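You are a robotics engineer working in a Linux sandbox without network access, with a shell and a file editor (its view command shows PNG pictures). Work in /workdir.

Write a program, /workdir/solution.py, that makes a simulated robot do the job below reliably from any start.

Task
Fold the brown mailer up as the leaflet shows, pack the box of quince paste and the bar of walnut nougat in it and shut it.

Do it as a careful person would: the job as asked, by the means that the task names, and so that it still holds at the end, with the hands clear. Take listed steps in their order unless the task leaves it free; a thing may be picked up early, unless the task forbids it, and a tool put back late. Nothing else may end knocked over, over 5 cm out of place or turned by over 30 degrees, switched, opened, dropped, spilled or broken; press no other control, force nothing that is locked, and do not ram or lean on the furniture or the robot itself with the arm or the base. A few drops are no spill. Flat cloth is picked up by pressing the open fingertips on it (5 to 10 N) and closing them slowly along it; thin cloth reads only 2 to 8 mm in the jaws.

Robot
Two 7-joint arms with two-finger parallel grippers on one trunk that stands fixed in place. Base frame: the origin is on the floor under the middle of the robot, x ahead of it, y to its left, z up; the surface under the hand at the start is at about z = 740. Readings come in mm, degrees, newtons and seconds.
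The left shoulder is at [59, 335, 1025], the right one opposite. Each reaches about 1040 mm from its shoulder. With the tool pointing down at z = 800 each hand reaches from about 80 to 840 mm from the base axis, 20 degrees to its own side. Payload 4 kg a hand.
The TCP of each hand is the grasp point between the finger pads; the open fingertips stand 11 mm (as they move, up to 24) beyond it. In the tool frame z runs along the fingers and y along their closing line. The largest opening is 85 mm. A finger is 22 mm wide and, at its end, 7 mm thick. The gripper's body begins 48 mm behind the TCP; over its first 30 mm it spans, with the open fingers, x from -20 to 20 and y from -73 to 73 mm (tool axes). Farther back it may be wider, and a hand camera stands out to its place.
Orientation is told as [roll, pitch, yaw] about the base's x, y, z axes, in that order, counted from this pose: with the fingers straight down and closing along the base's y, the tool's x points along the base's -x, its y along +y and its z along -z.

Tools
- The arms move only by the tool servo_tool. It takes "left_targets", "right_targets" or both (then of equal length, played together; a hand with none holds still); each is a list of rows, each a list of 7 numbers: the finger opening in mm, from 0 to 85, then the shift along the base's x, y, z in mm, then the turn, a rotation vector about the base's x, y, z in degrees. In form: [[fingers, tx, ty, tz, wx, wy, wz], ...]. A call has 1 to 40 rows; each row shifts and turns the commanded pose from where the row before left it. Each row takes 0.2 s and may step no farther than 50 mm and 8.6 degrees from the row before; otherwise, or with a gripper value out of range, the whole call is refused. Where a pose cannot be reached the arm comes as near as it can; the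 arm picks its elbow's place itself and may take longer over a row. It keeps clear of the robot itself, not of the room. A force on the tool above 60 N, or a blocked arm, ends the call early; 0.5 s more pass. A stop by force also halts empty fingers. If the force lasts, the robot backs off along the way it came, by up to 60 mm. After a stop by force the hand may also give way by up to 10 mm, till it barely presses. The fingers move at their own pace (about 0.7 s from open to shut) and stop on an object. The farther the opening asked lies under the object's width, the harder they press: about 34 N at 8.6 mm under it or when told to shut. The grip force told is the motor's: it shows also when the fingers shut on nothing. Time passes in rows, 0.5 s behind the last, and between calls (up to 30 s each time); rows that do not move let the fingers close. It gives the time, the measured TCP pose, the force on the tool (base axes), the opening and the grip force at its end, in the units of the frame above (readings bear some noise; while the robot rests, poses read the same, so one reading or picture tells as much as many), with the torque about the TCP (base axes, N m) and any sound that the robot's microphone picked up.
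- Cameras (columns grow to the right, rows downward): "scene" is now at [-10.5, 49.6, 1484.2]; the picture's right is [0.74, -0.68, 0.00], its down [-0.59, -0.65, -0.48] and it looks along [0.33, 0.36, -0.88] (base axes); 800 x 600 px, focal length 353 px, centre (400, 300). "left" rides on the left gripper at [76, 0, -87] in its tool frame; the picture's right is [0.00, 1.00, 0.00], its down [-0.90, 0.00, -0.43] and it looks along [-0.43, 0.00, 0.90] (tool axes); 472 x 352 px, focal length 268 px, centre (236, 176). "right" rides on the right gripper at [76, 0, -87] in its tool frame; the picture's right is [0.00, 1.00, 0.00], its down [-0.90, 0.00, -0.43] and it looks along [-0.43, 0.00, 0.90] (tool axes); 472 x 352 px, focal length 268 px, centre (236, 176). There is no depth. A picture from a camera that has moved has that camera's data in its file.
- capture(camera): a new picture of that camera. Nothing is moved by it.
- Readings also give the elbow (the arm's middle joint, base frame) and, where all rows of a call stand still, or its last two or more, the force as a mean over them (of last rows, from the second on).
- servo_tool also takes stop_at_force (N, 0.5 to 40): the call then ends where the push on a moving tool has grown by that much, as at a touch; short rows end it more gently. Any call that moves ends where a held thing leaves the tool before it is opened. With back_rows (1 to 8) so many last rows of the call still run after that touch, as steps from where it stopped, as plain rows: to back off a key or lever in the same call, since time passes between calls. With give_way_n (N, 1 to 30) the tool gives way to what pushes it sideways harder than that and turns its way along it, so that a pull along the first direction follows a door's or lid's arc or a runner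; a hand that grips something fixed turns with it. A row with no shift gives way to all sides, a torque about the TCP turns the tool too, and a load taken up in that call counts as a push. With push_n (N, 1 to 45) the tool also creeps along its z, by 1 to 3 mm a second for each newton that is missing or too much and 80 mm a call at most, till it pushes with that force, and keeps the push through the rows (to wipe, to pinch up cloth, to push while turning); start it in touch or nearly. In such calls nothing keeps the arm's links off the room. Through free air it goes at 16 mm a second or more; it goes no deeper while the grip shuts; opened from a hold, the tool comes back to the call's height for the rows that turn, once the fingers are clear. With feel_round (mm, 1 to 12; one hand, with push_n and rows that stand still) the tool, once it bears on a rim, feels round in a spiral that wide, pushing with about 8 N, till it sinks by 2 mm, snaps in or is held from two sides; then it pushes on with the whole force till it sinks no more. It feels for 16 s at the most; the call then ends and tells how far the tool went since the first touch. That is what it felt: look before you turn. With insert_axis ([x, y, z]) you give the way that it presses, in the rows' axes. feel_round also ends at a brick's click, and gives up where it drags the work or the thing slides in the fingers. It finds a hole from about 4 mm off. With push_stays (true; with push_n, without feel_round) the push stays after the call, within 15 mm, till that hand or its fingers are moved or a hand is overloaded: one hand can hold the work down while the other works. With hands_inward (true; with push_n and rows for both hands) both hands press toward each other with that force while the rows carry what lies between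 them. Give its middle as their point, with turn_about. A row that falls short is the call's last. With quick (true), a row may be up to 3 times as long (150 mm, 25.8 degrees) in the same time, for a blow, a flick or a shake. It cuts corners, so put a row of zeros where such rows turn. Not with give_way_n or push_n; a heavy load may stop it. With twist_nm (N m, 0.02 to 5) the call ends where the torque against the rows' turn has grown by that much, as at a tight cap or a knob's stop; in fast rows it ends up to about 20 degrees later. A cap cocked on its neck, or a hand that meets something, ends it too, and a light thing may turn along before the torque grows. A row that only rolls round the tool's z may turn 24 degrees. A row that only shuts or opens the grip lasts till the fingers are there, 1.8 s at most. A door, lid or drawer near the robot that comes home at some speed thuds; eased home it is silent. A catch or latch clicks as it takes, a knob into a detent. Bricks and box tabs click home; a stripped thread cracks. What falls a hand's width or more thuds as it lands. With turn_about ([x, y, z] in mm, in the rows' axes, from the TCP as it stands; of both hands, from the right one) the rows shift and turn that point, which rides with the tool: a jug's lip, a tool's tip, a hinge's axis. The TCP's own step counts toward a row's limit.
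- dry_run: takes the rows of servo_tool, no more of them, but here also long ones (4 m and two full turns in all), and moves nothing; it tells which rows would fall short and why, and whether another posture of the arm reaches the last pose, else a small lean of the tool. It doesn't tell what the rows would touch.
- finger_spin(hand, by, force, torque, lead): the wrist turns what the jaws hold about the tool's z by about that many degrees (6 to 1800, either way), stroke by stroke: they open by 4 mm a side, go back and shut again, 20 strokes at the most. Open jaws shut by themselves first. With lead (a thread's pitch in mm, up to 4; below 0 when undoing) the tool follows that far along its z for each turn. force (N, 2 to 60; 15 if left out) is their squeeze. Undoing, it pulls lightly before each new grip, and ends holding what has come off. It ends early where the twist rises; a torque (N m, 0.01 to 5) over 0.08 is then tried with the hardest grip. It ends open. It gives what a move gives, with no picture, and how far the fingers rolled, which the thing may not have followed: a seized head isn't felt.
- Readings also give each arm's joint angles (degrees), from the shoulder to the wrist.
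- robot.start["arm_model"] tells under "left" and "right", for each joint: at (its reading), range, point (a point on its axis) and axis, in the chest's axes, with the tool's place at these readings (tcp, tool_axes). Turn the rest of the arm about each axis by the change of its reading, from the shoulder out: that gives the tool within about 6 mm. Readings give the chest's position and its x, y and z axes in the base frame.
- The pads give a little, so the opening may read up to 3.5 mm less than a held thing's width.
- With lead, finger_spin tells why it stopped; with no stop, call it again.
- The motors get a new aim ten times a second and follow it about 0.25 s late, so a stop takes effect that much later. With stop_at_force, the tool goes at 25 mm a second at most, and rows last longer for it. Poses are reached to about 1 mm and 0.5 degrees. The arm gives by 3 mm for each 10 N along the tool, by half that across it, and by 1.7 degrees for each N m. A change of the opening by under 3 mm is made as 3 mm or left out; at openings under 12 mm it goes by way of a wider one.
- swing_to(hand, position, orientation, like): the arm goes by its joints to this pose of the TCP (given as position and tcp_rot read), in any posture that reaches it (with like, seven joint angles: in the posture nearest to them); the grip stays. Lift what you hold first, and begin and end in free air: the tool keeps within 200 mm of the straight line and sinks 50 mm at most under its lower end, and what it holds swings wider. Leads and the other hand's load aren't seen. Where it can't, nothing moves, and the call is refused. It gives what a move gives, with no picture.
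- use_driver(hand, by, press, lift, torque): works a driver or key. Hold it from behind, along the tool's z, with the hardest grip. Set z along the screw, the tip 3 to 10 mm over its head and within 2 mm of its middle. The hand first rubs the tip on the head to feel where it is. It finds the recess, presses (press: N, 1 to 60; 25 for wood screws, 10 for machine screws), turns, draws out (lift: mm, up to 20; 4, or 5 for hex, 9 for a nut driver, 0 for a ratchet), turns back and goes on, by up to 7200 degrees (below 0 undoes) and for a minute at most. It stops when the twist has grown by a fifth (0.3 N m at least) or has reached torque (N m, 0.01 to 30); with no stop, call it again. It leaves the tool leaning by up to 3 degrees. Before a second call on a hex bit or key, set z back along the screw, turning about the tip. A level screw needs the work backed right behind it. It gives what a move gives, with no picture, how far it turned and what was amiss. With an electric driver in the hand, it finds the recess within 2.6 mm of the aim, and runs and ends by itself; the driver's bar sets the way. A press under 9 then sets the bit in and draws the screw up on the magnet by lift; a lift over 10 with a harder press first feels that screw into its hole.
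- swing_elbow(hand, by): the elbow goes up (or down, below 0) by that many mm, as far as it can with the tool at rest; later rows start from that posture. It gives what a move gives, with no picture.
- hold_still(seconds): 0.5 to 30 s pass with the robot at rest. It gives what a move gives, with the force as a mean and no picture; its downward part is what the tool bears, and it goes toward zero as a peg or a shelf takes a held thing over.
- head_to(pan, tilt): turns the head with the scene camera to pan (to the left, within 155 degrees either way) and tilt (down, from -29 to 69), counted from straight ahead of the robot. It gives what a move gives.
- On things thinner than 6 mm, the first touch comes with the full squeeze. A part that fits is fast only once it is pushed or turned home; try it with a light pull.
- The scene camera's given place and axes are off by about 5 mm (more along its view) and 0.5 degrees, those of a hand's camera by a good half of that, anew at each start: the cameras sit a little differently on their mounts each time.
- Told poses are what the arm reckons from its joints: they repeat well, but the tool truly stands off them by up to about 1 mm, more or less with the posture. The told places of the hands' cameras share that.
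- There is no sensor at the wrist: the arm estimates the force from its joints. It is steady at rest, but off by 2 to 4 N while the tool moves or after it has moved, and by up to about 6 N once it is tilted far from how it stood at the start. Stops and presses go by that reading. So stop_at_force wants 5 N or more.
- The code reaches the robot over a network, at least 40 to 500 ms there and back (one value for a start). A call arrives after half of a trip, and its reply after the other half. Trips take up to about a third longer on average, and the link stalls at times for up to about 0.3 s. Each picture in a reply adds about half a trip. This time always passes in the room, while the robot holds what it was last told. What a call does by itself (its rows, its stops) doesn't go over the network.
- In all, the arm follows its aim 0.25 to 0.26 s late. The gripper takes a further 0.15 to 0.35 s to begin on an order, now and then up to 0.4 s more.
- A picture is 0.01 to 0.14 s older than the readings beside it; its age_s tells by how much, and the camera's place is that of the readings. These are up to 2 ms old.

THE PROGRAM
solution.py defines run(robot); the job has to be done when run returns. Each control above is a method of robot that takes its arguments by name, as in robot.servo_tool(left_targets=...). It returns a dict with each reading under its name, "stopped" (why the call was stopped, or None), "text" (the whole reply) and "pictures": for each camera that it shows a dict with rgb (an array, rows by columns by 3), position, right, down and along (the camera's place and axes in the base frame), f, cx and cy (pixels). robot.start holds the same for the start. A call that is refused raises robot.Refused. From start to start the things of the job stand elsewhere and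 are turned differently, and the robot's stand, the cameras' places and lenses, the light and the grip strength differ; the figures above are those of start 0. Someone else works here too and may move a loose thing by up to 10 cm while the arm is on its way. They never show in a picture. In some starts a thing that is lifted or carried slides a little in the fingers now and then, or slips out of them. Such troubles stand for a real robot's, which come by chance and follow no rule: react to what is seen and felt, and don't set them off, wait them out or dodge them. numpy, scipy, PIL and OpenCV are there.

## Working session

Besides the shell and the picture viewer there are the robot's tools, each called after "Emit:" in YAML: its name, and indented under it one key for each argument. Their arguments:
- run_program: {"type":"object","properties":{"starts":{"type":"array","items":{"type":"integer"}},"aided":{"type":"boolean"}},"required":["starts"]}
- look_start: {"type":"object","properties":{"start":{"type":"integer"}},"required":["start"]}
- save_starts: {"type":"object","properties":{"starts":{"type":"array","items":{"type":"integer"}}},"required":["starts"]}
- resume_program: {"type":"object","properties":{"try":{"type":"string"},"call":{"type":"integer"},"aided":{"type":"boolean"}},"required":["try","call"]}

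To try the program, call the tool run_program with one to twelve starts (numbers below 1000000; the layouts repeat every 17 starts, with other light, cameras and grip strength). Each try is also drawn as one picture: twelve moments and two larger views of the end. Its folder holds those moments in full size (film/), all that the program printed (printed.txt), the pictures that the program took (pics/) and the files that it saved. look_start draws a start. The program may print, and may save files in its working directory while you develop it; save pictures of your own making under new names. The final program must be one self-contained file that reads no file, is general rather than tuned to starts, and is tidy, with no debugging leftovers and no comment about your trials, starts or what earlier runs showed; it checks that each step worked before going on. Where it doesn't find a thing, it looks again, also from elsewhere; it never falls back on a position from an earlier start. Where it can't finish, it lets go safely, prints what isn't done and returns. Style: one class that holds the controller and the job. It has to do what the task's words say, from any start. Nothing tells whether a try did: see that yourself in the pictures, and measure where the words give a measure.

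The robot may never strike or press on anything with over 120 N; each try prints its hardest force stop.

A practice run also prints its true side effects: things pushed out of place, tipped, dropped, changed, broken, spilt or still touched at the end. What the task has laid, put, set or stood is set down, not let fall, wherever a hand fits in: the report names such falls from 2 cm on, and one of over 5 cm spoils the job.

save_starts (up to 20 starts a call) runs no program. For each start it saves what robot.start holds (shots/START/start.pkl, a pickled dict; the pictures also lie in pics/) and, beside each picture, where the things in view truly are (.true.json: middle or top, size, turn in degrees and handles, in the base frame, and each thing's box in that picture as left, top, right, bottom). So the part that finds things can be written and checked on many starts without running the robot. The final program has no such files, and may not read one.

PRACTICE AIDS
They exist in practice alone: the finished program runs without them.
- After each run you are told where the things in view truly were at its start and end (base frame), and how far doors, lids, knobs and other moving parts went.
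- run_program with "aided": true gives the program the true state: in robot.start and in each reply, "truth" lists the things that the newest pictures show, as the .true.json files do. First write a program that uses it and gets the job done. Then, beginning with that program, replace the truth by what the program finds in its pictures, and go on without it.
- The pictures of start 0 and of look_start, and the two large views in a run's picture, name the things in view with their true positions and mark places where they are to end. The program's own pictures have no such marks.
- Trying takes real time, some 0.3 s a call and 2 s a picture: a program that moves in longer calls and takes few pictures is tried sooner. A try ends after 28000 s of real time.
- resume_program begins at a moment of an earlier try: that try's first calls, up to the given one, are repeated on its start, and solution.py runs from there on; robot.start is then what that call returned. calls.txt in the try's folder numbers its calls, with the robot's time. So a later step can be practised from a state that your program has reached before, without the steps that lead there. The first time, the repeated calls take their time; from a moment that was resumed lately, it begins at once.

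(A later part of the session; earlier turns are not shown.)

```bash
cd /workdir && ls && cat lib.py && cat ex/f3.py && cat ex/f1.py && cat mk last mont.py util.py
```

```text
ex
geo.py
last
lib.py
maps.py
mk
mont.py
pics
runs
shots
solution.py
start0
util.py
import numpy as np, pickle
from scipy.spatial.transform import Rotation as Rot
DOWN=np.diag([-1.,1,-1]); TABLE=740.
L,R='left','right'
def V(*a): return np.array(a,float)
def rz(a): return Rot.from_euler('z',a,degrees=True).as_matrix()
def cs(a): return V(np.cos(np.radians(a)),np.sin(np.radians(a)))
def ext(g): return np.sqrt(57**2-(g/2-5.5)**2)-32.6
def pose(p,yaw=0,lean=(0,0),gap=0,off=(0,0),grip=None):
    return V(*p,yaw,*lean,gap,*off,gap if grip is None else grip)
def tcp(q):
    M=Rot.from_rotvec([-q[5],q[4],0],degrees=True).as_matrix()@rz(q[3])@DOWN
    return q[:3]-M@V(q[7],q[8],ext(q[6])),M
def up(q,dz): return q+np.eye(10)[2]*dz
SHORT={'back wall':'B','front wall':'F','right back ear':'rbe','left back ear':'lbe','right front ear':'rfe','left front ear':'lfe','right outer wall':'rO','left outer wall':'lO','right wall top':'rT','left wall top':'lT','right inner wall':'rI','left inner wall':'lI','lid':'L','right lid wing':'rW','left lid wing':'lW','tuck flap':'T'}
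MODEL={'left': {'at': [-5.56, 28.61, 38.08, 77.66, -17.41, 79.49, -136.54], 'range': [[-175.0, 175.0], [-126.0, 126.0], [-175.0, 175.0], [2.0, 145.0], [-175.0, 175.0], [-117.0, 117.0], [-175.0, 175.0]], 'point': [[60.0, 330.0, -128.4], [59.5, 335.4, 0.0], [159.1, 351.4, 184.7], [263.3, 356.5, 367.5], [416.4, 492.5, 328.0], [492.3, 563.9, 308.8], [492.5, 564.1, 141.4]], 'axis': [[0.0, 0.0, -1.0], [-0.0968, 0.9953, 0.0], [0.4766, 0.0464, 0.8779], [-0.615, 0.7311, 0.2953], [0.7155, 0.6749, -0.1807], [-0.686, 0.7276, 0.001], [0.0005, 0.0019, -1.0]], 'slides': [False, False, False, False, False, False, False], 'tcp': [492.6, 564.4, -0.7], 'tool_axes': [[-1.0, 0.0025, -0.0005], [0.0025, 1.0, 0.0019], [0.0005, 0.0019, -1.0]]}, 'right': {'at': [52.34, 25.75, 2.61, 70.68, -1.23, 83.57, 130.13], 'range': [[-175.0, 175.0], [-126.0, 126.0], [-175.0, 175.0], [2.0, 145.0], [-175.0, 175.0], [-117.0, 117.0], [-175.0, 175.0]], 'point': [[60.0, -330.0, -128.4], [64.3, -333.3, 0.0], [125.2, -264.8, 189.5], [176.1, -188.4, 378.8], [304.8, -25.9, 355.5], [372.5, 54.6, 343.6], [372.2, 55.0, 176.2]], 'axis': [[0.0, 0.0, 1.0], [-0.7916, 0.611, 0.0], [-0.2655, -0.3439, -0.9007], [-0.7657, 0.6429, -0.0198], [-0.6407, -0.7596, 0.1116], [-0.7643, 0.6449, 0.0016], [0.0009, -0.0013, 1.0]], 'slides': [False, False, False, False, False, False, False], 'tcp': [372.1, 55.2, 34.1], 'tool_axes': [[-1.0, 0.0005, 0.0009], [0.0005, 1.0, 0.0013], [-0.0009, 0.0013, -1.0]]}}
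class Abort(Exception): pass
class C:
    strict=True
    def __init__(s,robot):
        s.r=robot; s.last=robot.start; s.T={}; s.n=0; s.seen=[]; s.o=V(0,0,TABLE); s.a=0
        s.q={}
        for h in(L,R):
            g=s.last[h+'_finger_gap']; g=0 if g<1.5 else min(85,g)
            e=V(*s.last[h+'_position'])-s.last[h+'_elbow']; j=s.last[h+'_joint angles'][6]
            s.q[h]=pose((0,0,0),np.degrees(np.arctan2(e[1],e[0]))-180+(-j if h==L else j),gap=g); s.sync(h)
        s.take(robot.start)
    def take(s,r):
        if 'left_position' in r: s.last=r
        s.seen=[]
        for t in r.get('truth',[]) or []: s.T[t['name']]=t; s.seen.append(t['name'])
        s.n+=1
        return r
    def measured(s,h):
        q=s.q[h].copy(); M=Rot.from_euler('xyz',s.last[h+'_tcp_rot'],degrees=True).as_matrix()
        z=M[:,2]; q[4:6]=z[:2]/max(np.hypot(*z[:2]),1e-9)*np.degrees(np.arccos(np.clip(z[2],-1,1)))
        T=Rot.from_rotvec([q[5],-q[4],0],degrees=True).as_matrix()@M
        q[3]+=(np.degrees(np.arctan2(T[1,0],T[0,0]))-q[3]+180)%360-180
        q[:3]=s.last[h+'_position']+M@DOWN@V(q[7],q[8],ext(q[6]))
        return q
    def sync(s,h): s.q[h]=s.measured(h)
    def mailer(s):
        m=s.T['brown mailer']; s.o=V(*m['centre'][:2],TABLE); s.a=(m['yaw']+90+180)%360-180
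    def at(s,p,yaw=0,lean=(0,0),gap=0,off=(0,0),grip=None):
        M=rz(s.a); return pose(s.o+M@V(*p),yaw+s.a,M[:2,:2]@V(*lean),gap,off,grip)
    def plan(s,ways,mm,deg,jaw):
        rows={h:[] for h in ways}; cur={h:s.q[h] for h in ways}
        for i in range(max(len(w) for w in ways.values())):
            to={h:w[min(i,len(w)-1)] for h,w in ways.items()}; n=1
            for h in ways:
                P=[tcp(cur[h]+(to[h]-cur[h])*t) for t in np.linspace(0,1,5)]
                for (p0,M0),(p1,M1) in zip(P,P[1:]):
                    n=max(n,4*np.linalg.norm(p1-p0)/mm,4*np.degrees(Rot.from_matrix(M1@M0.T).magnitude())/deg)
                if jaw: n=max(n,abs(to[h][9]-cur[h][9])/jaw)
            n=int(np.ceil(n-1e-6))
            for h in ways:
                Q=[cur[h]+(to[h]-cur[h])*k/n for k in range(n+1)]
                for q0,q1 in zip(Q,Q[1:]):
                    (p0,M0),(p1,M1)=tcp(q0),tcp(q1)
                    rows[h].append([float(x) for x in (np.clip(q1[9] if jaw else to[h][9],0,85),*(p1-p0),*Rot.from_matrix(M1@M0.T).as_rotvec(degrees=True))])
            cur=to
        return rows,cur
    def go(s,mm=42,deg=8,jaw=0,again=2,**kw):
        ways={h:kw.pop(h) for h in(L,R) if h in kw}
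        ways={h:(w if isinstance(w,list) else [w]) for h,w in ways.items()}
        rows,end=s.plan(ways,mm,deg,jaw)
        for i in range(0,len(next(iter(rows.values()))),40):
            r=s.take(s.r.servo_tool(**{h+'_targets':v[i:i+40] for h,v in rows.items()},**kw))
            if r['stopped'] or 'out of reach' in r['text']: break
        s.q.update(end)
        for h in(L,R):
            if r['stopped'] or (h in ways and 'push_n' in kw) or h+' hand out of reach' in r['text']: s.sync(h)
        if r['stopped'] and 'left the tool' in r['stopped'] and again:
            print('(left the tool)'); return s.go(mm,deg,jaw,again-1,**ways,**kw)
        if 'out of reach' in r['text'] or (r['stopped'] and 'stop_at_force' not in kw): print('!!',r['stopped'],[l[60:250] for l in r['text'].split('\n') if 'reach' in l])
        if 'out of reach' in r['text'] and s.strict: s.show('abort','lrj'); raise Abort()
        return r
    def mv(s,h,w,**kw): return s.go(**{h:w},**kw)
    def touch(s,h,q,above=8,below=8,f=5):
        s.mv(h,up(q,above),mm=25); r=s.mv(h,up(q,-below),mm=2,stop_at_force=f)
        return s.q[h][2]-q[2]
    def pin(s,h,q,f=30):
        s.mv(h,[up(q,90),up(q,15)]); s.mv(h,up(q,2),mm=7)
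        s.mv(h,[s.q[h]]*5,push_n=f,push_stays=True)
    def unpin(s,h,dz=110):
        s.mv(h,up(s.q[h],dz)); s.sync(h)
    def fk(s,h,j):
        m=MODEL[h]; M=np.eye(3); t=np.zeros(3); pts=[]
        for a0,a,p,ax in zip(m['at'],j,np.array(m['point']),np.array(m['axis'])):
            pts.append(M@p+t); Q=Rot.from_rotvec(ax*(a-a0),degrees=True).as_matrix()
            t=t+M@(p-Q@p); M=M@Q
        B=np.array(s.last['chest axes']).T; o=V(*s.last['chest position'])
        return np.array(pts+[M@m['tcp']+t])@B.T+o,B@M@np.array(m['tool_axes']).T
    def swivel(s,h,j=None):
        P,_=s.fk(h,s.last[h+'_joint angles'] if j is None else j)
        w=P[5]-P[1]; out=np.cross((0,0,1),w); out/=np.linalg.norm(out); top=np.cross(w,out)/np.linalg.norm(w)
        e=P[3]-P[1]; return np.degrees(np.arctan2(e@out,e@top))*(1 if h==L else -1)
    def posture(s,h,q,sw):
        from scipy.optimize import least_squares
        p,M=tcp(q); j0=V(*s.last[h+'_joint angles'])
        def f(j):
            P,N=s.fk(h,j); return np.r_[P[7]-p,5*Rot.from_matrix(N@M.T).as_rotvec(degrees=True),(s.swivel(h,j)-sw)*.5,(j-j0)*.003]
        rg=np.array(MODEL[h]['range']).T
        return least_squares(f,np.clip(j0,rg[0]+4,rg[1]-4),bounds=(rg[0]+3,rg[1]-3)).x
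    def swing(s,h,q,sw):
        j=s.posture(h,q,sw); p,M=tcp(q)
        r=s.take(s.r.swing_to(hand=h,position=p.tolist(),orientation=Rot.from_matrix(M@DOWN).as_euler('xyz',degrees=True).tolist(),like=j.tolist()))
        s.q[h]=q.copy(); return r
    def elbow(s,h,sw,tol=10):
        now=s.swivel(h)
        if abs(now-sw)<tol: return
        if now<8: return s.swing(h,s.q[h],sw)
        dz=s.fk(h,s.posture(h,s.q[h],sw))[0][3][2]-s.last[h+'_elbow'][2]
        s.take(s.r.swing_elbow(hand=h,by=float(dz)))
    def ang(s):
        return ' '.join(f"{SHORT[n[13:]]}={s.T[n]['now']:.0f}" for n in sorted(s.seen) if n[13:] in SHORT and abs(s.T[n]['now'])>0.4)
    def show(s,tag,hands='lr'):
        r=s.last; t=f"[{s.n-1}] {tag}"; M=rz(s.a)
        f=lambda v:'('+','.join(f'{x:.1f}' for x in v)+')'
        for h in(L,R):
            if h[0] in hands:
                q=s.measured(h); t+=f" | {h[0]}{f(M.T@(q[:3]-s.o))} F{f(M.T@r[h+'_force'])} g{r[h+'_finger_gap']}/{r[h+'_gripper_force']}"
        m=s.T['brown mailer']
        t+=f" | m{np.round(M.T@(np.array(m['centre'])-s.o)).astype(int).tolist()} y{(m['yaw']+90-s.a+180)%360-180:.0f} t{m['tilt']:.0f} {s.ang()}"
        if 'j' in hands: t+=' J'+''.join(str(np.round(r[h+'_joint angles']).astype(int).tolist())+f'sw{s.swivel(h):.0f}' for h in(L,R) if h[0] in hands)
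        if r['stopped']: t+=' STOP'
        for l in r['text'].split('\n'):
            if 'sound' in l or 'click' in l: t+=' !! '+l[:120]
        print(t)
    def cap(s,c='scene'): return s.take(s.r.capture(camera=c))
    def wait(s,t): return s.take(s.r.hold_still(seconds=t))
def chain(lengths,angles):
    return sum(l*cs(a) for l,a in zip(lengths,np.cumsum(angles)))
def edge(c,h,hinge,d,yaw,sx):
    """pose maker for a closed hand whose side face pushes toward the hinge"""
    u=cs(d)
    def P(x,z,lean=0,side=0):
        return c.at((*(V(*hinge)+u*x),z),yaw,u*lean+cs(d+90)*side,0,(sx*11,0))
    return P
def seat(c,h,P,r,d,push=11):
    u=cs(d+c.a)
    c.mv(h,[P(r+8,100),P(r+8,10)])
    c.mv(h,P(r+8,-2.5),mm=4); z0=c.measured(h)[2]-TABLE
    x=r-push
    for k in range(3):
        c.mv(h,P(x,z0-2),mm=3); lag=(c.measured(h)-c.q[h])[:2]@u
        if lag>push-2.5: break
        x-=push-lag
    c.show(f'seat z0={z0:.1f} edge={x+lag:.1f} lag={lag:.1f}',h[0])
    return z0,x+lag
def run(robot):
    try: job(robot)
    except Abort: pass
def job(robot):
    c=C(robot); c.mailer(); c.a=1
    c.swing(L,c.at((42,-30,150),-90,(15,0)),45); c.pin(L,c.at((42,-30,3),-90,(15,0)),36)
    P=edge(c,R,(-56.5,-30),180,0,-1)
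    c.mv(R,P(80,150)); z0,r=seat(c,R,P,64.5,180)
    c.mv(R,[P(*((64.5-p)*cs(a)+(r-64.5,z0))) for a,p in ((10,11),(20,11),(30,10),(45,7))],mm=2.5); c.show('lift','r')
    c.mv(R,[P(60,28),P(72,18),P(72,4)],mm=8); c.show('rel','r')
    c.mv(R,[P(*((64.5-p)*cs(a)+(0,-13))) for a,p in ((16,6),(30,6),(45,5),(60,3),(75,2))],mm=5); c.show('up','r')
    c.mv(R,[P(*(50*cs(a)+1.5*cs(a-90)+(0,1.5))) for a in (90,105,120,130)],mm=5); c.show('over','r')
    c.mv(R,[P(-10,52),P(35,60),P(45,120)],mm=12); c.unpin(L); c.show('done','r')
    # back wall
    c.mailer()
    c.go(left=c.at((200,0,150),-180),right=c.at((-20,-30,130),0))
    c.pin(R,c.at((-20,-30,3),0),36)
    P=edge(c,L,(56.5,-30),0,-180,-1)
    z0,r=seat(c,L,P,233.5,0,9)
    c.mv(L,[P(*(p*cs(a)+(r-233.5,z0))) for a,p in ((4,225),(8,225),(14,225),(22,224),(27,223))],mm=4); c.show('lift','l')
    c.mv(L,[P(228,50),P(242,30),P(242,3,25)],mm=15); c.show('rel','l')
    c.unpin(R); q=c.at((-30,-150,3),0,(0,-38)); c.mv(R,[up(q,110),up(q,10)]); c.mv(R,up(q,-10),mm=4); c.show('pin','r')
    def E(a,p=230,m=17): return P(*(p*cs(a)-m*cs(65)),25)
    for A in ((5,12,20),(30,40),(50,60),(70,80)):
        c.mv(L,[E(a) for a in A],mm=12); c.show(f'a{A[-1]}','l')
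    for a,p in ((90,190),(100,150),(112,135),(124,135),(132,135),(138,135)):
        c.mv(L,P(*(p*cs(a)),25),mm=10); c.show(f'a{a}','l')
    c.mv(L,[P(*(135*cs(a)),25) for a in (120,100,80,60)]+[P(130,200,10)],mm=25); c.unpin(R); c.cap(); c.show('done','r')
def run(robot):
    c=C(robot); c.mailer()
    def tr():
        print([(n[:12],c.T[n]['centre'],c.T[n]['yaw']) for n in c.seen if 'mailer' not in n])
    c.go(right=pose((420,-150,950),0,gap=0))
    t=V(462,234); a=-5
    def G(t,a,z,g,grip=None,lean=(0,0)):
        p=t+cs(a+90)*69
        return pose((*p,TABLE+z),a-180,lean,gap=g,grip=grip)
    c.mv(L,G(t,a,130,30)); c.show('over','lj')
    c.mv(L,G(t,a,5.5,30),mm=25); c.mv(L,G(t,a,5.5,4,0)); c.wait(.5); c.show('grip','l')
    c.mv(L,[G(V(600,180),40,5.5,4,0),G(V(780,135),90,5.5,4,0)],mm=15,deg=4); c.show('park','lj')
    c.mv(L,G(V(780,135),90,5.5,30)); c.mv(L,G(V(780,135),90,120,30)); c.cap(L); tr()
    for g,press,mm in((85,15,12),(85,15,4),(85,15,30),(0,15,12),(0,6,12),(85,25,12)):
        c.mailer()
        c.mv(L,c.at((0,0,20),-90,gap=g)); c.touch(L,c.at((0,0,3),-90,gap=g))
        z=c.q[L][2]-TABLE-press/3; c.mv(L,c.at((0,0,z),-90,gap=g)); c.show(f'press {g} {press} {mm}','l')
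        c.o=c.o+V(-11,-60,0); c.a+=2
        c.mv(L,c.at((0,0,z),-90,gap=g),mm=mm,deg=3); c.show('  drag','l')
        c.mv(L,c.at((0,0,20),-90,gap=g))
    for k in range(2):
        c.mailer(); g=85
        c.mv(L,c.at((0,0,20),-90,gap=g)); c.touch(L,c.at((0,0,3),-90,gap=g))
        z=c.q[L][2]-TABLE-5; c.mv(L,c.at((0,0,z),-90,gap=g))
        c.o=V(385,240,TABLE); c.a=0
        c.mv(L,c.at((0,0,z),-90,gap=g),mm=12,deg=3); c.show('  final','lj')
        c.mv(L,c.at((0,0,20),-90,gap=g))
    c.mv(L,c.at((0,0,200),-90,gap=0)); c.mv(L,c.at((50,200,250),-90,gap=0)); c.cap(); c.show('end','l'); tr()
#!/bin/bash
cat lib.py ex/$1.py > solution.py
#!/bin/bash
cat $(ls -d runs/* | tail -1)/printed.txt
import sys,glob
from PIL import Image,ImageDraw
run=sys.argv[1]
if run=='l': run=sorted(glob.glob('runs/*/'))[-1]
else: run=sorted(glob.glob(f'runs/{run}*/'))[-1]
pat=sys.argv[2] if len(sys.argv)>2 else 'left'
fs=[f for f in sorted(glob.glob(run+'pics/*.png')) if any(p in f for p in pat.split(',')) and '/000_' not in f]
if len(sys.argv)>3: fs=eval('fs['+sys.argv[3]+']')
w,h=472,352
cols=min(4,len(fs)); rows=(len(fs)+cols-1)//cols
W=Image.new('RGB',(w*cols,h*rows))
for i,f in enumerate(fs):
    im=Image.open(f).convert('RGB')
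    if im.size!=(w,h): im=im.crop((164,124,164+w,124+h))
    im=im.point(lambda v:int(255*(v/255)**0.7)); ImageDraw.Draw(im).text((4,4),f.split('/')[-1],fill=(0,255,255))
    W.paste(im,((i%cols)*w,(i//cols)*h))
W.save('pics/a.png'); print(len(fs))
import json,numpy as np,cv2,glob,os
from PIL import Image
def load(path):
    c=json.load(open(path.replace('.png','.json')))
    c={k:np.array(v) if isinstance(v,list) else v for k,v in c.items()}
    c['rgb']=np.array(Image.open(path).convert('RGB'))
    return c
def proj(c,P):
    d=np.asarray(P,float)-c['position']; z=d@c['along']
    return np.stack([c['cx']+c['f']*(d@c['right'])/z,c['cy']+c['f']*(d@c['down'])/z],-1)
def rect(c,o,a,xs,ys,z,s):
    X,Y=np.meshgrid(np.arange(xs[1],xs[0],-1/s),np.arange(ys[1],ys[0],-1/s),indexing='ij')
    P=np.stack([o[0]+X*np.cos(a)-Y*np.sin(a),o[1]+X*np.sin(a)+Y*np.cos(a),X*0+z],-1)
    uv=proj(c,P).astype(np.float32)-0.5
    return cv2.remap(c['rgb'],uv[...,0],uv[...,1],cv2.INTER_CUBIC)
```

View /workdir/start0/pics/000_scene.png

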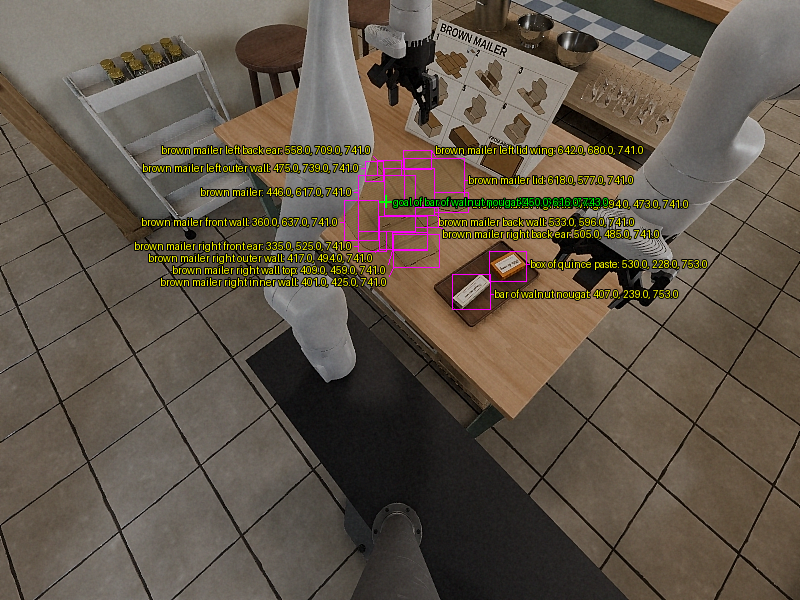

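```bash
cd /workdir && ls pics runs ex && ./last && cat runs/027*/calls.txt | tail -30
```

```text
ex:
e1.py
e2.py
e3.py
e4.py
e5.py
e6.py
e7.py
f1.py
f2.py
f3.py
f4.py

pics:
a.png
m0.png
m1.png
m2.png

runs:
002_start0
003_start0
004_start0
005_start5
006_start0
007_start0
008_start0
009_start5
010_start5
011_start5
012_start5
013_start5
014_start5
015_start5
016_start5
017_start5
018_start0
019_start0
020_start0
021_start0
022_start0
023_start0
024_start0
025_start0
026_start0
027_start0
[8] seat z0=-0.3 edge=65.4 lag=11.9 | r(-121.9,-29.9,-0.2) F(-13.9,-3.8,5.7) g0.0/23.8 | m[0, 0, 1] y0 t0 
[9] lift | r(-107.2,-29.8,41.2) F(-11.4,-0.2,3.3) g0.0/23.8 | m[0, 0, 1] y0 t0 F=40
[10] rel | r(-128.1,-30.4,4.9) F(0.0,0.0,-1.5) g0.0/27.0 | m[0, 0, 1] y0 t0 F=16
[11] up | r(-76.0,-30.2,49.0) F(-6.9,1.0,0.8) g0.0/23.6 | m[0, 0, 1] y0 t0 F=74
[12] over | r(-27.7,-30.3,42.8) F(-4.8,-0.1,1.3) g0.0/23.8 | m[0, 0, 1] y0 t0 F=126
[14] done | r(-100.9,-30.5,121.3) F(-0.0,-1.3,-0.3) g0.0/27.7 | m[0, 0, 2] y0 t0 F=63
[21] seat z0=-0.0 edge=232.4 lag=7.9 | l(288.9,-29.8,0.4) F(16.1,-0.5,0.4) g0.0/24.6 | m[-1, 2, 1] y0 t0 F=63
[22] lift | l(257.3,-28.7,103.3) F(7.3,0.6,1.7) g0.0/23.7 | m[-2, 3, 1] y0 t0 B=5 F=63 L=26 T=10
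!! None ['w 9 (row 9: joint 4 at its end (1 is at the shoulder); short by 5.0 mm and 4.0 degrees)']
[23] abort | l(296.1,-30.2,13.0) F(0.3,0.5,0.8) g0.0/26.3 | r(-21.1,-25.6,2.1) F(-8.9,-10.9,34.2) g0.0/24.0 | m[-2, 3, 1] y0 t0 F=63 L=7 T=1 J[8, 87, -65, 3, 62, 107, -12]sw75[60, 59, -1, 63, 0, 57, 121]sw2
54 85.1 s servo_tool
55 86.1 s servo_tool
56 87.2 s servo_tool
57 88.1 s servo_tool
58 89.9 s servo_tool
59 91.8 s servo_tool
60 92.0 s capture
61 98.0 s swing_to
62 99.7 s servo_tool
63 100.8 s servo_tool
64 102.5 s servo_tool
65 106.0 s servo_tool
66 107.7 s servo_tool
67 109.3 s servo_tool
68 111.4 s servo_tool
69 115.9 s servo_tool
70 118.0 s servo_tool
71 122.6 s servo_tool
72 125.7 s servo_tool
73 128.9 s servo_tool
74 130.3 s servo_tool
75 134.2 s servo_tool
76 135.6 s servo_tool
77 136.7 s servo_tool
78 138.4 s servo_tool
79 140.4 s servo_tool
80 141.9 s servo_tool
81 143.8 s servo_tool
82 150.2 s servo_tool
83 153.4 s servo_tool
```

```bash
cd /workdir && cat ex/f4.py; ls runs/*/pics | head -120; cat geo.py
```

```text
def job(robot):
    c=C(robot); c.mailer(); c.a=1
    def sh(t,h): print(t,h,np.round(c.last[h+'_joint angles']).astype(int).tolist(),f'sw{c.swivel(h):.0f}',np.round(c.last[h+'_elbow']).tolist(),c.last['clock'])
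    sh('start',L); sh('start',R); print(c.fk(L,c.last['left_joint angles'])[0][7]-c.last['left_position'])
    q=c.at((42,-30,150),-90,(15,0)); c.mv(L,q); sh('at',L)
    c.take(robot.swing_elbow(hand=L,by=100)); sh('up',L)
    c.take(robot.swing_elbow(hand=L,by=-80)); sh('down',L)
    r=c.swing(L,q,45); sh('swing',L); print(r['text'][:200])
    c.wait(3); sh('wait',L)
    c.mv(L,[q]*15); sh('still rows',L)
    c.mv(L,up(q,-120)); sh('low',L)
    c.mv(L,c.at((0,200,100),-90)); sh('left',L)
    c.mv(L,c.at((0,200,100),-180)); sh('yaw-180',L)
    c.mv(L,c.at((0,200,100),-360)); sh('yaw-360',L)
    c.mv(L,c.at((0,200,100),-180)); sh('yaw-180',L)
    c.mv(L,c.at((280,0,100),-180)); sh('far',L)
    c.mv(L,q); sh('back',L)
    c.swing(L,q,45);c.mv(L,up(q,-120))
    P=edge(c,R,(-56.5,-30),180,0,-1)
    c.mv(R,P(80,150)); sh('front',R); sh('front',L)
    c.mv(R,P(-30,50)); sh('front',R); sh('front',L)
runs/002_start0/pics:
000_left.json
000_left.png
000_right.json
000_right.png
000_scene.json
000_scene.png
008_scene.json
008_scene.png

runs/003_start0/pics:
000_left.json
000_left.png
000_right.json
000_right.png
000_scene.json
000_scene.png
002_left.json
002_left.png
004_left.json
004_left.png
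007_left.json
007_left.png
009_left.json
009_left.png
011_left.json
011_left.png
014_left.json
014_left.png
016_left.json
016_left.png
018_left.json
018_left.png
021_left.json
021_left.png
023_left.json
023_left.png
025_left.json
025_left.png
026_scene.json
026_scene.png

runs/004_start0/pics:
000_left.json
000_left.png
000_right.json
000_right.png
000_scene.json
000_scene.png
002_left.json
002_left.png
004_left.json
004_left.png
007_left.json
007_left.png
009_left.json
009_left.png
011_left.json
011_left.png
014_left.json
014_left.png

runs/005_start5/pics:
000_left.json
000_left.png
000_right.json
000_right.png
000_scene.json
000_scene.png
030_left.json
030_left.png
031_scene.json
031_scene.png

runs/006_start0/pics:
000_left.json
000_left.png
000_right.json
000_right.png
000_scene.json
000_scene.png
007_left.json
007_left.png
021_left.json
021_left.png
025_left.json
025_left.png

runs/007_start0/pics:
000_left.json
000_left.png
000_right.json
000_right.png
000_scene.json
000_scene.png
027_left.json
027_left.png
032_left.json
032_left.png

runs/008_start0/pics:
000_left.json
000_left.png
000_right.json
000_right.png
000_scene.json
000_scene.png
015_left.json
015_left.png
020_left.json
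020_left.png

runs/009_start5/pics:
000_left.json
000_left.png
000_right.json
000_right.png
000_scene.json
000_scene.png
015_right.json
import json,pickle,numpy as np,collections
acc=collections.defaultdict(lambda: collections.defaultdict(list))
for s in range(17):
    T={}
    for c in ['scene','left','right']:
        for t in json.load(open(f'shots/{s}/pics/000_{c}.true.json'))['things']: T[t['name']]=t
    m=T['brown mailer']; c=np.array(m['centre']); 
    # refine yaw from pivots
    if 'brown mailer lid' in T:
        d=np.array(T['brown mailer lid']['centre'])-c
        a=np.arctan2(d[1],d[0])
    else: a=np.radians(m['yaw']+90)
    R=np.array([[np.cos(a),np.sin(a),0],[-np.sin(a),np.cos(a),0],[0,0,1]])
    for n,t in T.items():
        if 'mailer' in n:
            for k in ['centre','pivot','top']:
                if k in t: acc[n][k].append(R@(np.array(t[k])-c))
            if 'axis' in t: acc[n]['axis'].append(R@np.array(t['axis']))
            if 'handles' in t: acc[n]['handle'].append(R@(np.array(t['handles'][0])-c))
            if 'shut_open' in t: acc[n]['so'].append(t['shut_open']+[t['now']])
for n in sorted(acc):
    print(n,{k:np.round(np.mean(v,0),1).tolist() for k,v in acc[n].items()},len(acc[n].get('centre',[])))
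```

View /workdir/pics/m0.png

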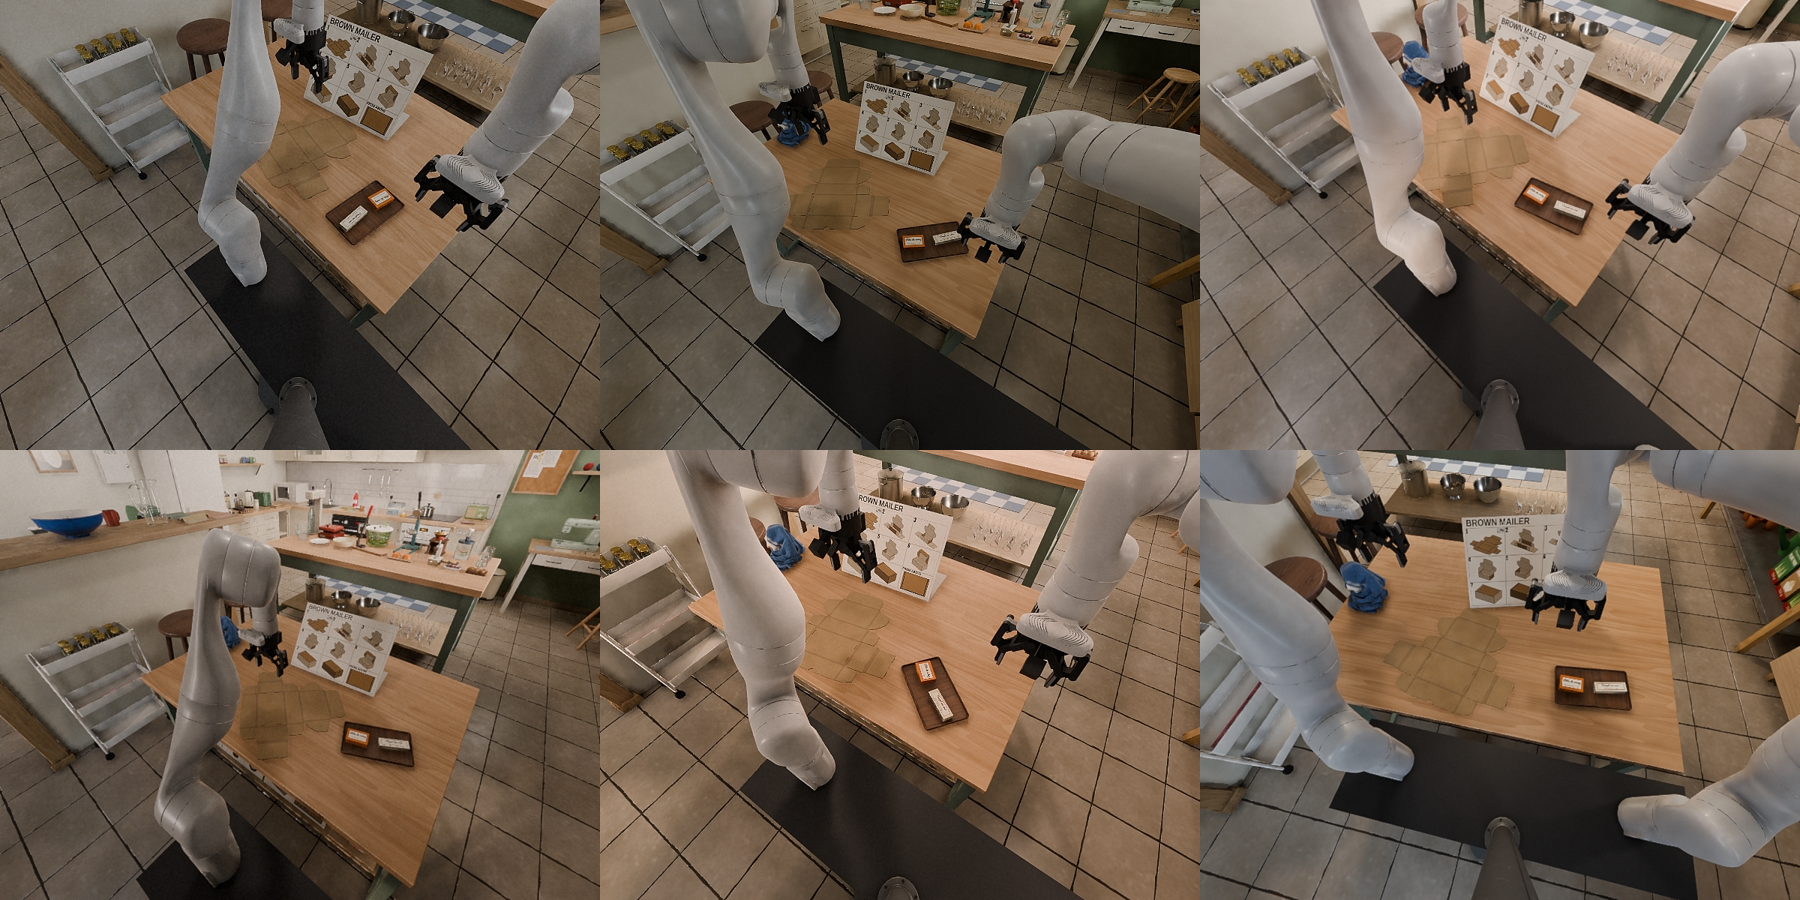

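```bash
cd /workdir && python3 -c "
from PIL import Image
im=Image.open('shots/5/pics/000_scene.png'); im2=Image.open('shots/1/pics/000_scene.png')
a=im.crop((340,70,500,220)).resize((960,900),Image.LANCZOS); b=im2.crop((330,95,490,245)).resize((960,900),Image.LANCZOS)
W=Image.new('RGB',(1920,900)); W.paste(a,(0,0)); W.paste(b,(960,0)); W.save('pics/a.png')"; ls runs/002_start0 runs/002_start0/*; cat runs/002_start0/calls.txt; python3 geo.py
```

```text
runs/002_start0/calls.txt
runs/002_start0/film.png
runs/002_start0/printed.txt
runs/002_start0/solution.py

runs/002_start0:
calls.txt
film
film.png
pics
printed.txt
solution.py

runs/002_start0/film:
00_0s.png
01_0s.png
02_7s.png
03_7s.png
04_7s.png
05_7s.png
06_10s.png
07_10s.png
08_10s.png
09_10s.png
10_11s.png
11_11s.png

runs/002_start0/pics:
000_left.json
000_left.png
000_right.json
000_right.png
000_scene.json
000_scene.png
008_scene.json
008_scene.png
1 1.4 s servo_tool
2 3.0 s servo_tool
3 4.5 s servo_tool
4 6.9 s servo_tool
5 9.0 s servo_tool
6 10.1 s servo_tool
7 10.3 s capture
brown mailer {'centre': [0.0, 0.0, 0.0]} 17
brown mailer back wall {'centre': [89.3, -0.1, 0.0], 'pivot': [56.7, -0.1, 0.0], 'axis': [0.0, -1.0, 0.0], 'so': [90.0, 0.0, 0.0]} 17
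brown mailer front wall {'centre': [-88.4, -0.1, 0.0], 'pivot': [-56.3, 0.1, 0.0], 'axis': [-0.0, 1.0, 0.0], 'so': [90.0, 0.0, 0.0]} 16
brown mailer inside {'top': [4.1, -0.0, 2.0]} 0
brown mailer left back ear {'centre': [87.8, 114.9, 0.0], 'pivot': [90.0, 89.7, 0.0], 'axis': [1.0, 0.0, 0.0], 'handle': [84.0, 134.2, 0.0], 'so': [90.0, 0.0, 0.0]} 15
brown mailer left front ear {'centre': [-87.6, 115.0, 0.0], 'pivot': [-89.7, 89.9, 0.0], 'axis': [1.0, 0.0, 0.0], 'handle': [-83.4, 134.5, 0.0], 'so': [90.0, 0.0, 0.0]} 9
brown mailer left inner wall {'centre': [1.1, 197.7, 0.0], 'pivot': [0.9, 165.1, 0.0], 'axis': [1.0, -0.0, 0.0], 'handle': [1.0, 221.2, 0.0], 'so': [90.0, 0.0, 0.0]} 2
brown mailer left lid wing {'centre': [177.0, 105.9, 0.0], 'pivot': [175.4, 81.3, 0.0], 'axis': [1.0, -0.0, 0.0], 'handle': [188.2, 129.5, 0.0], 'so': [90.0, 0.0, 0.0]} 3
brown mailer left outer wall {'centre': [0.2, 125.9, 0.0], 'pivot': [0.2, 93.2, 0.0], 'axis': [1.0, 0.0, 0.0], 'so': [90.0, 0.0, 0.0]} 16
brown mailer left wall top {'centre': [0.4, 161.8, 0.0], 'pivot': [0.4, 158.3, 0.0], 'axis': [1.0, 0.0, 0.0], 'so': [90.0, 0.0, 0.0]} 7
brown mailer lid {'centre': [176.7, 0.0, 0.0], 'pivot': [121.6, -0.1, 0.0], 'axis': [0.0, -1.0, 0.0], 'so': [90.0, 0.0, 0.0]} 14
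brown mailer right back ear {'centre': [87.7, -115.2, 0.0], 'pivot': [89.9, -90.0, 0.0], 'axis': [-1.0, -0.0, 0.0], 'handle': [83.9, -134.6, 0.0], 'so': [90.0, 0.0, 0.0]} 16
brown mailer right front ear {'centre': [-87.5, -115.1, 0.0], 'pivot': [-89.7, -90.1, 0.0], 'axis': [-1.0, -0.0, 0.0], 'handle': [-83.8, -134.5, 0.0], 'so': [90.0, 0.0, 0.0]} 15
brown mailer right inner wall {'centre': [0.0, -197.1, 0.0], 'pivot': [0.1, -165.2, 0.0], 'axis': [-1.0, -0.0, 0.0], 'handle': [0.1, -221.4, 0.0], 'so': [90.0, 0.0, 0.0]} 16
brown mailer right lid wing {'centre': [176.9, -106.2, 0.0], 'pivot': [175.0, -81.9, 0.0], 'axis': [-1.0, -0.0, 0.0], 'handle': [188.0, -130.2, 0.0], 'so': [90.0, 0.0, 0.0]} 11
brown mailer right outer wall {'centre': [0.0, -126.1, 0.0], 'pivot': [0.1, -93.4, 0.0], 'axis': [-1.0, -0.0, 0.0], 'so': [90.0, 0.0, 0.0]} 17
brown mailer right wall top {'centre': [0.2, -162.0, 0.0], 'pivot': [-0.1, -158.4, 0.0], 'axis': [-1.0, -0.0, 0.0], 'so': [90.0, 0.0, 0.0]} 17
brown mailer tuck flap {'centre': [260.7, 0.0, 0.0], 'pivot': [231.3, 0.1, 0.0], 'axis': [-0.0, -1.0, 0.0], 'handle': [281.6, -0.0, 0.0], 'so': [90.0, 0.0, 0.0]} 4
```

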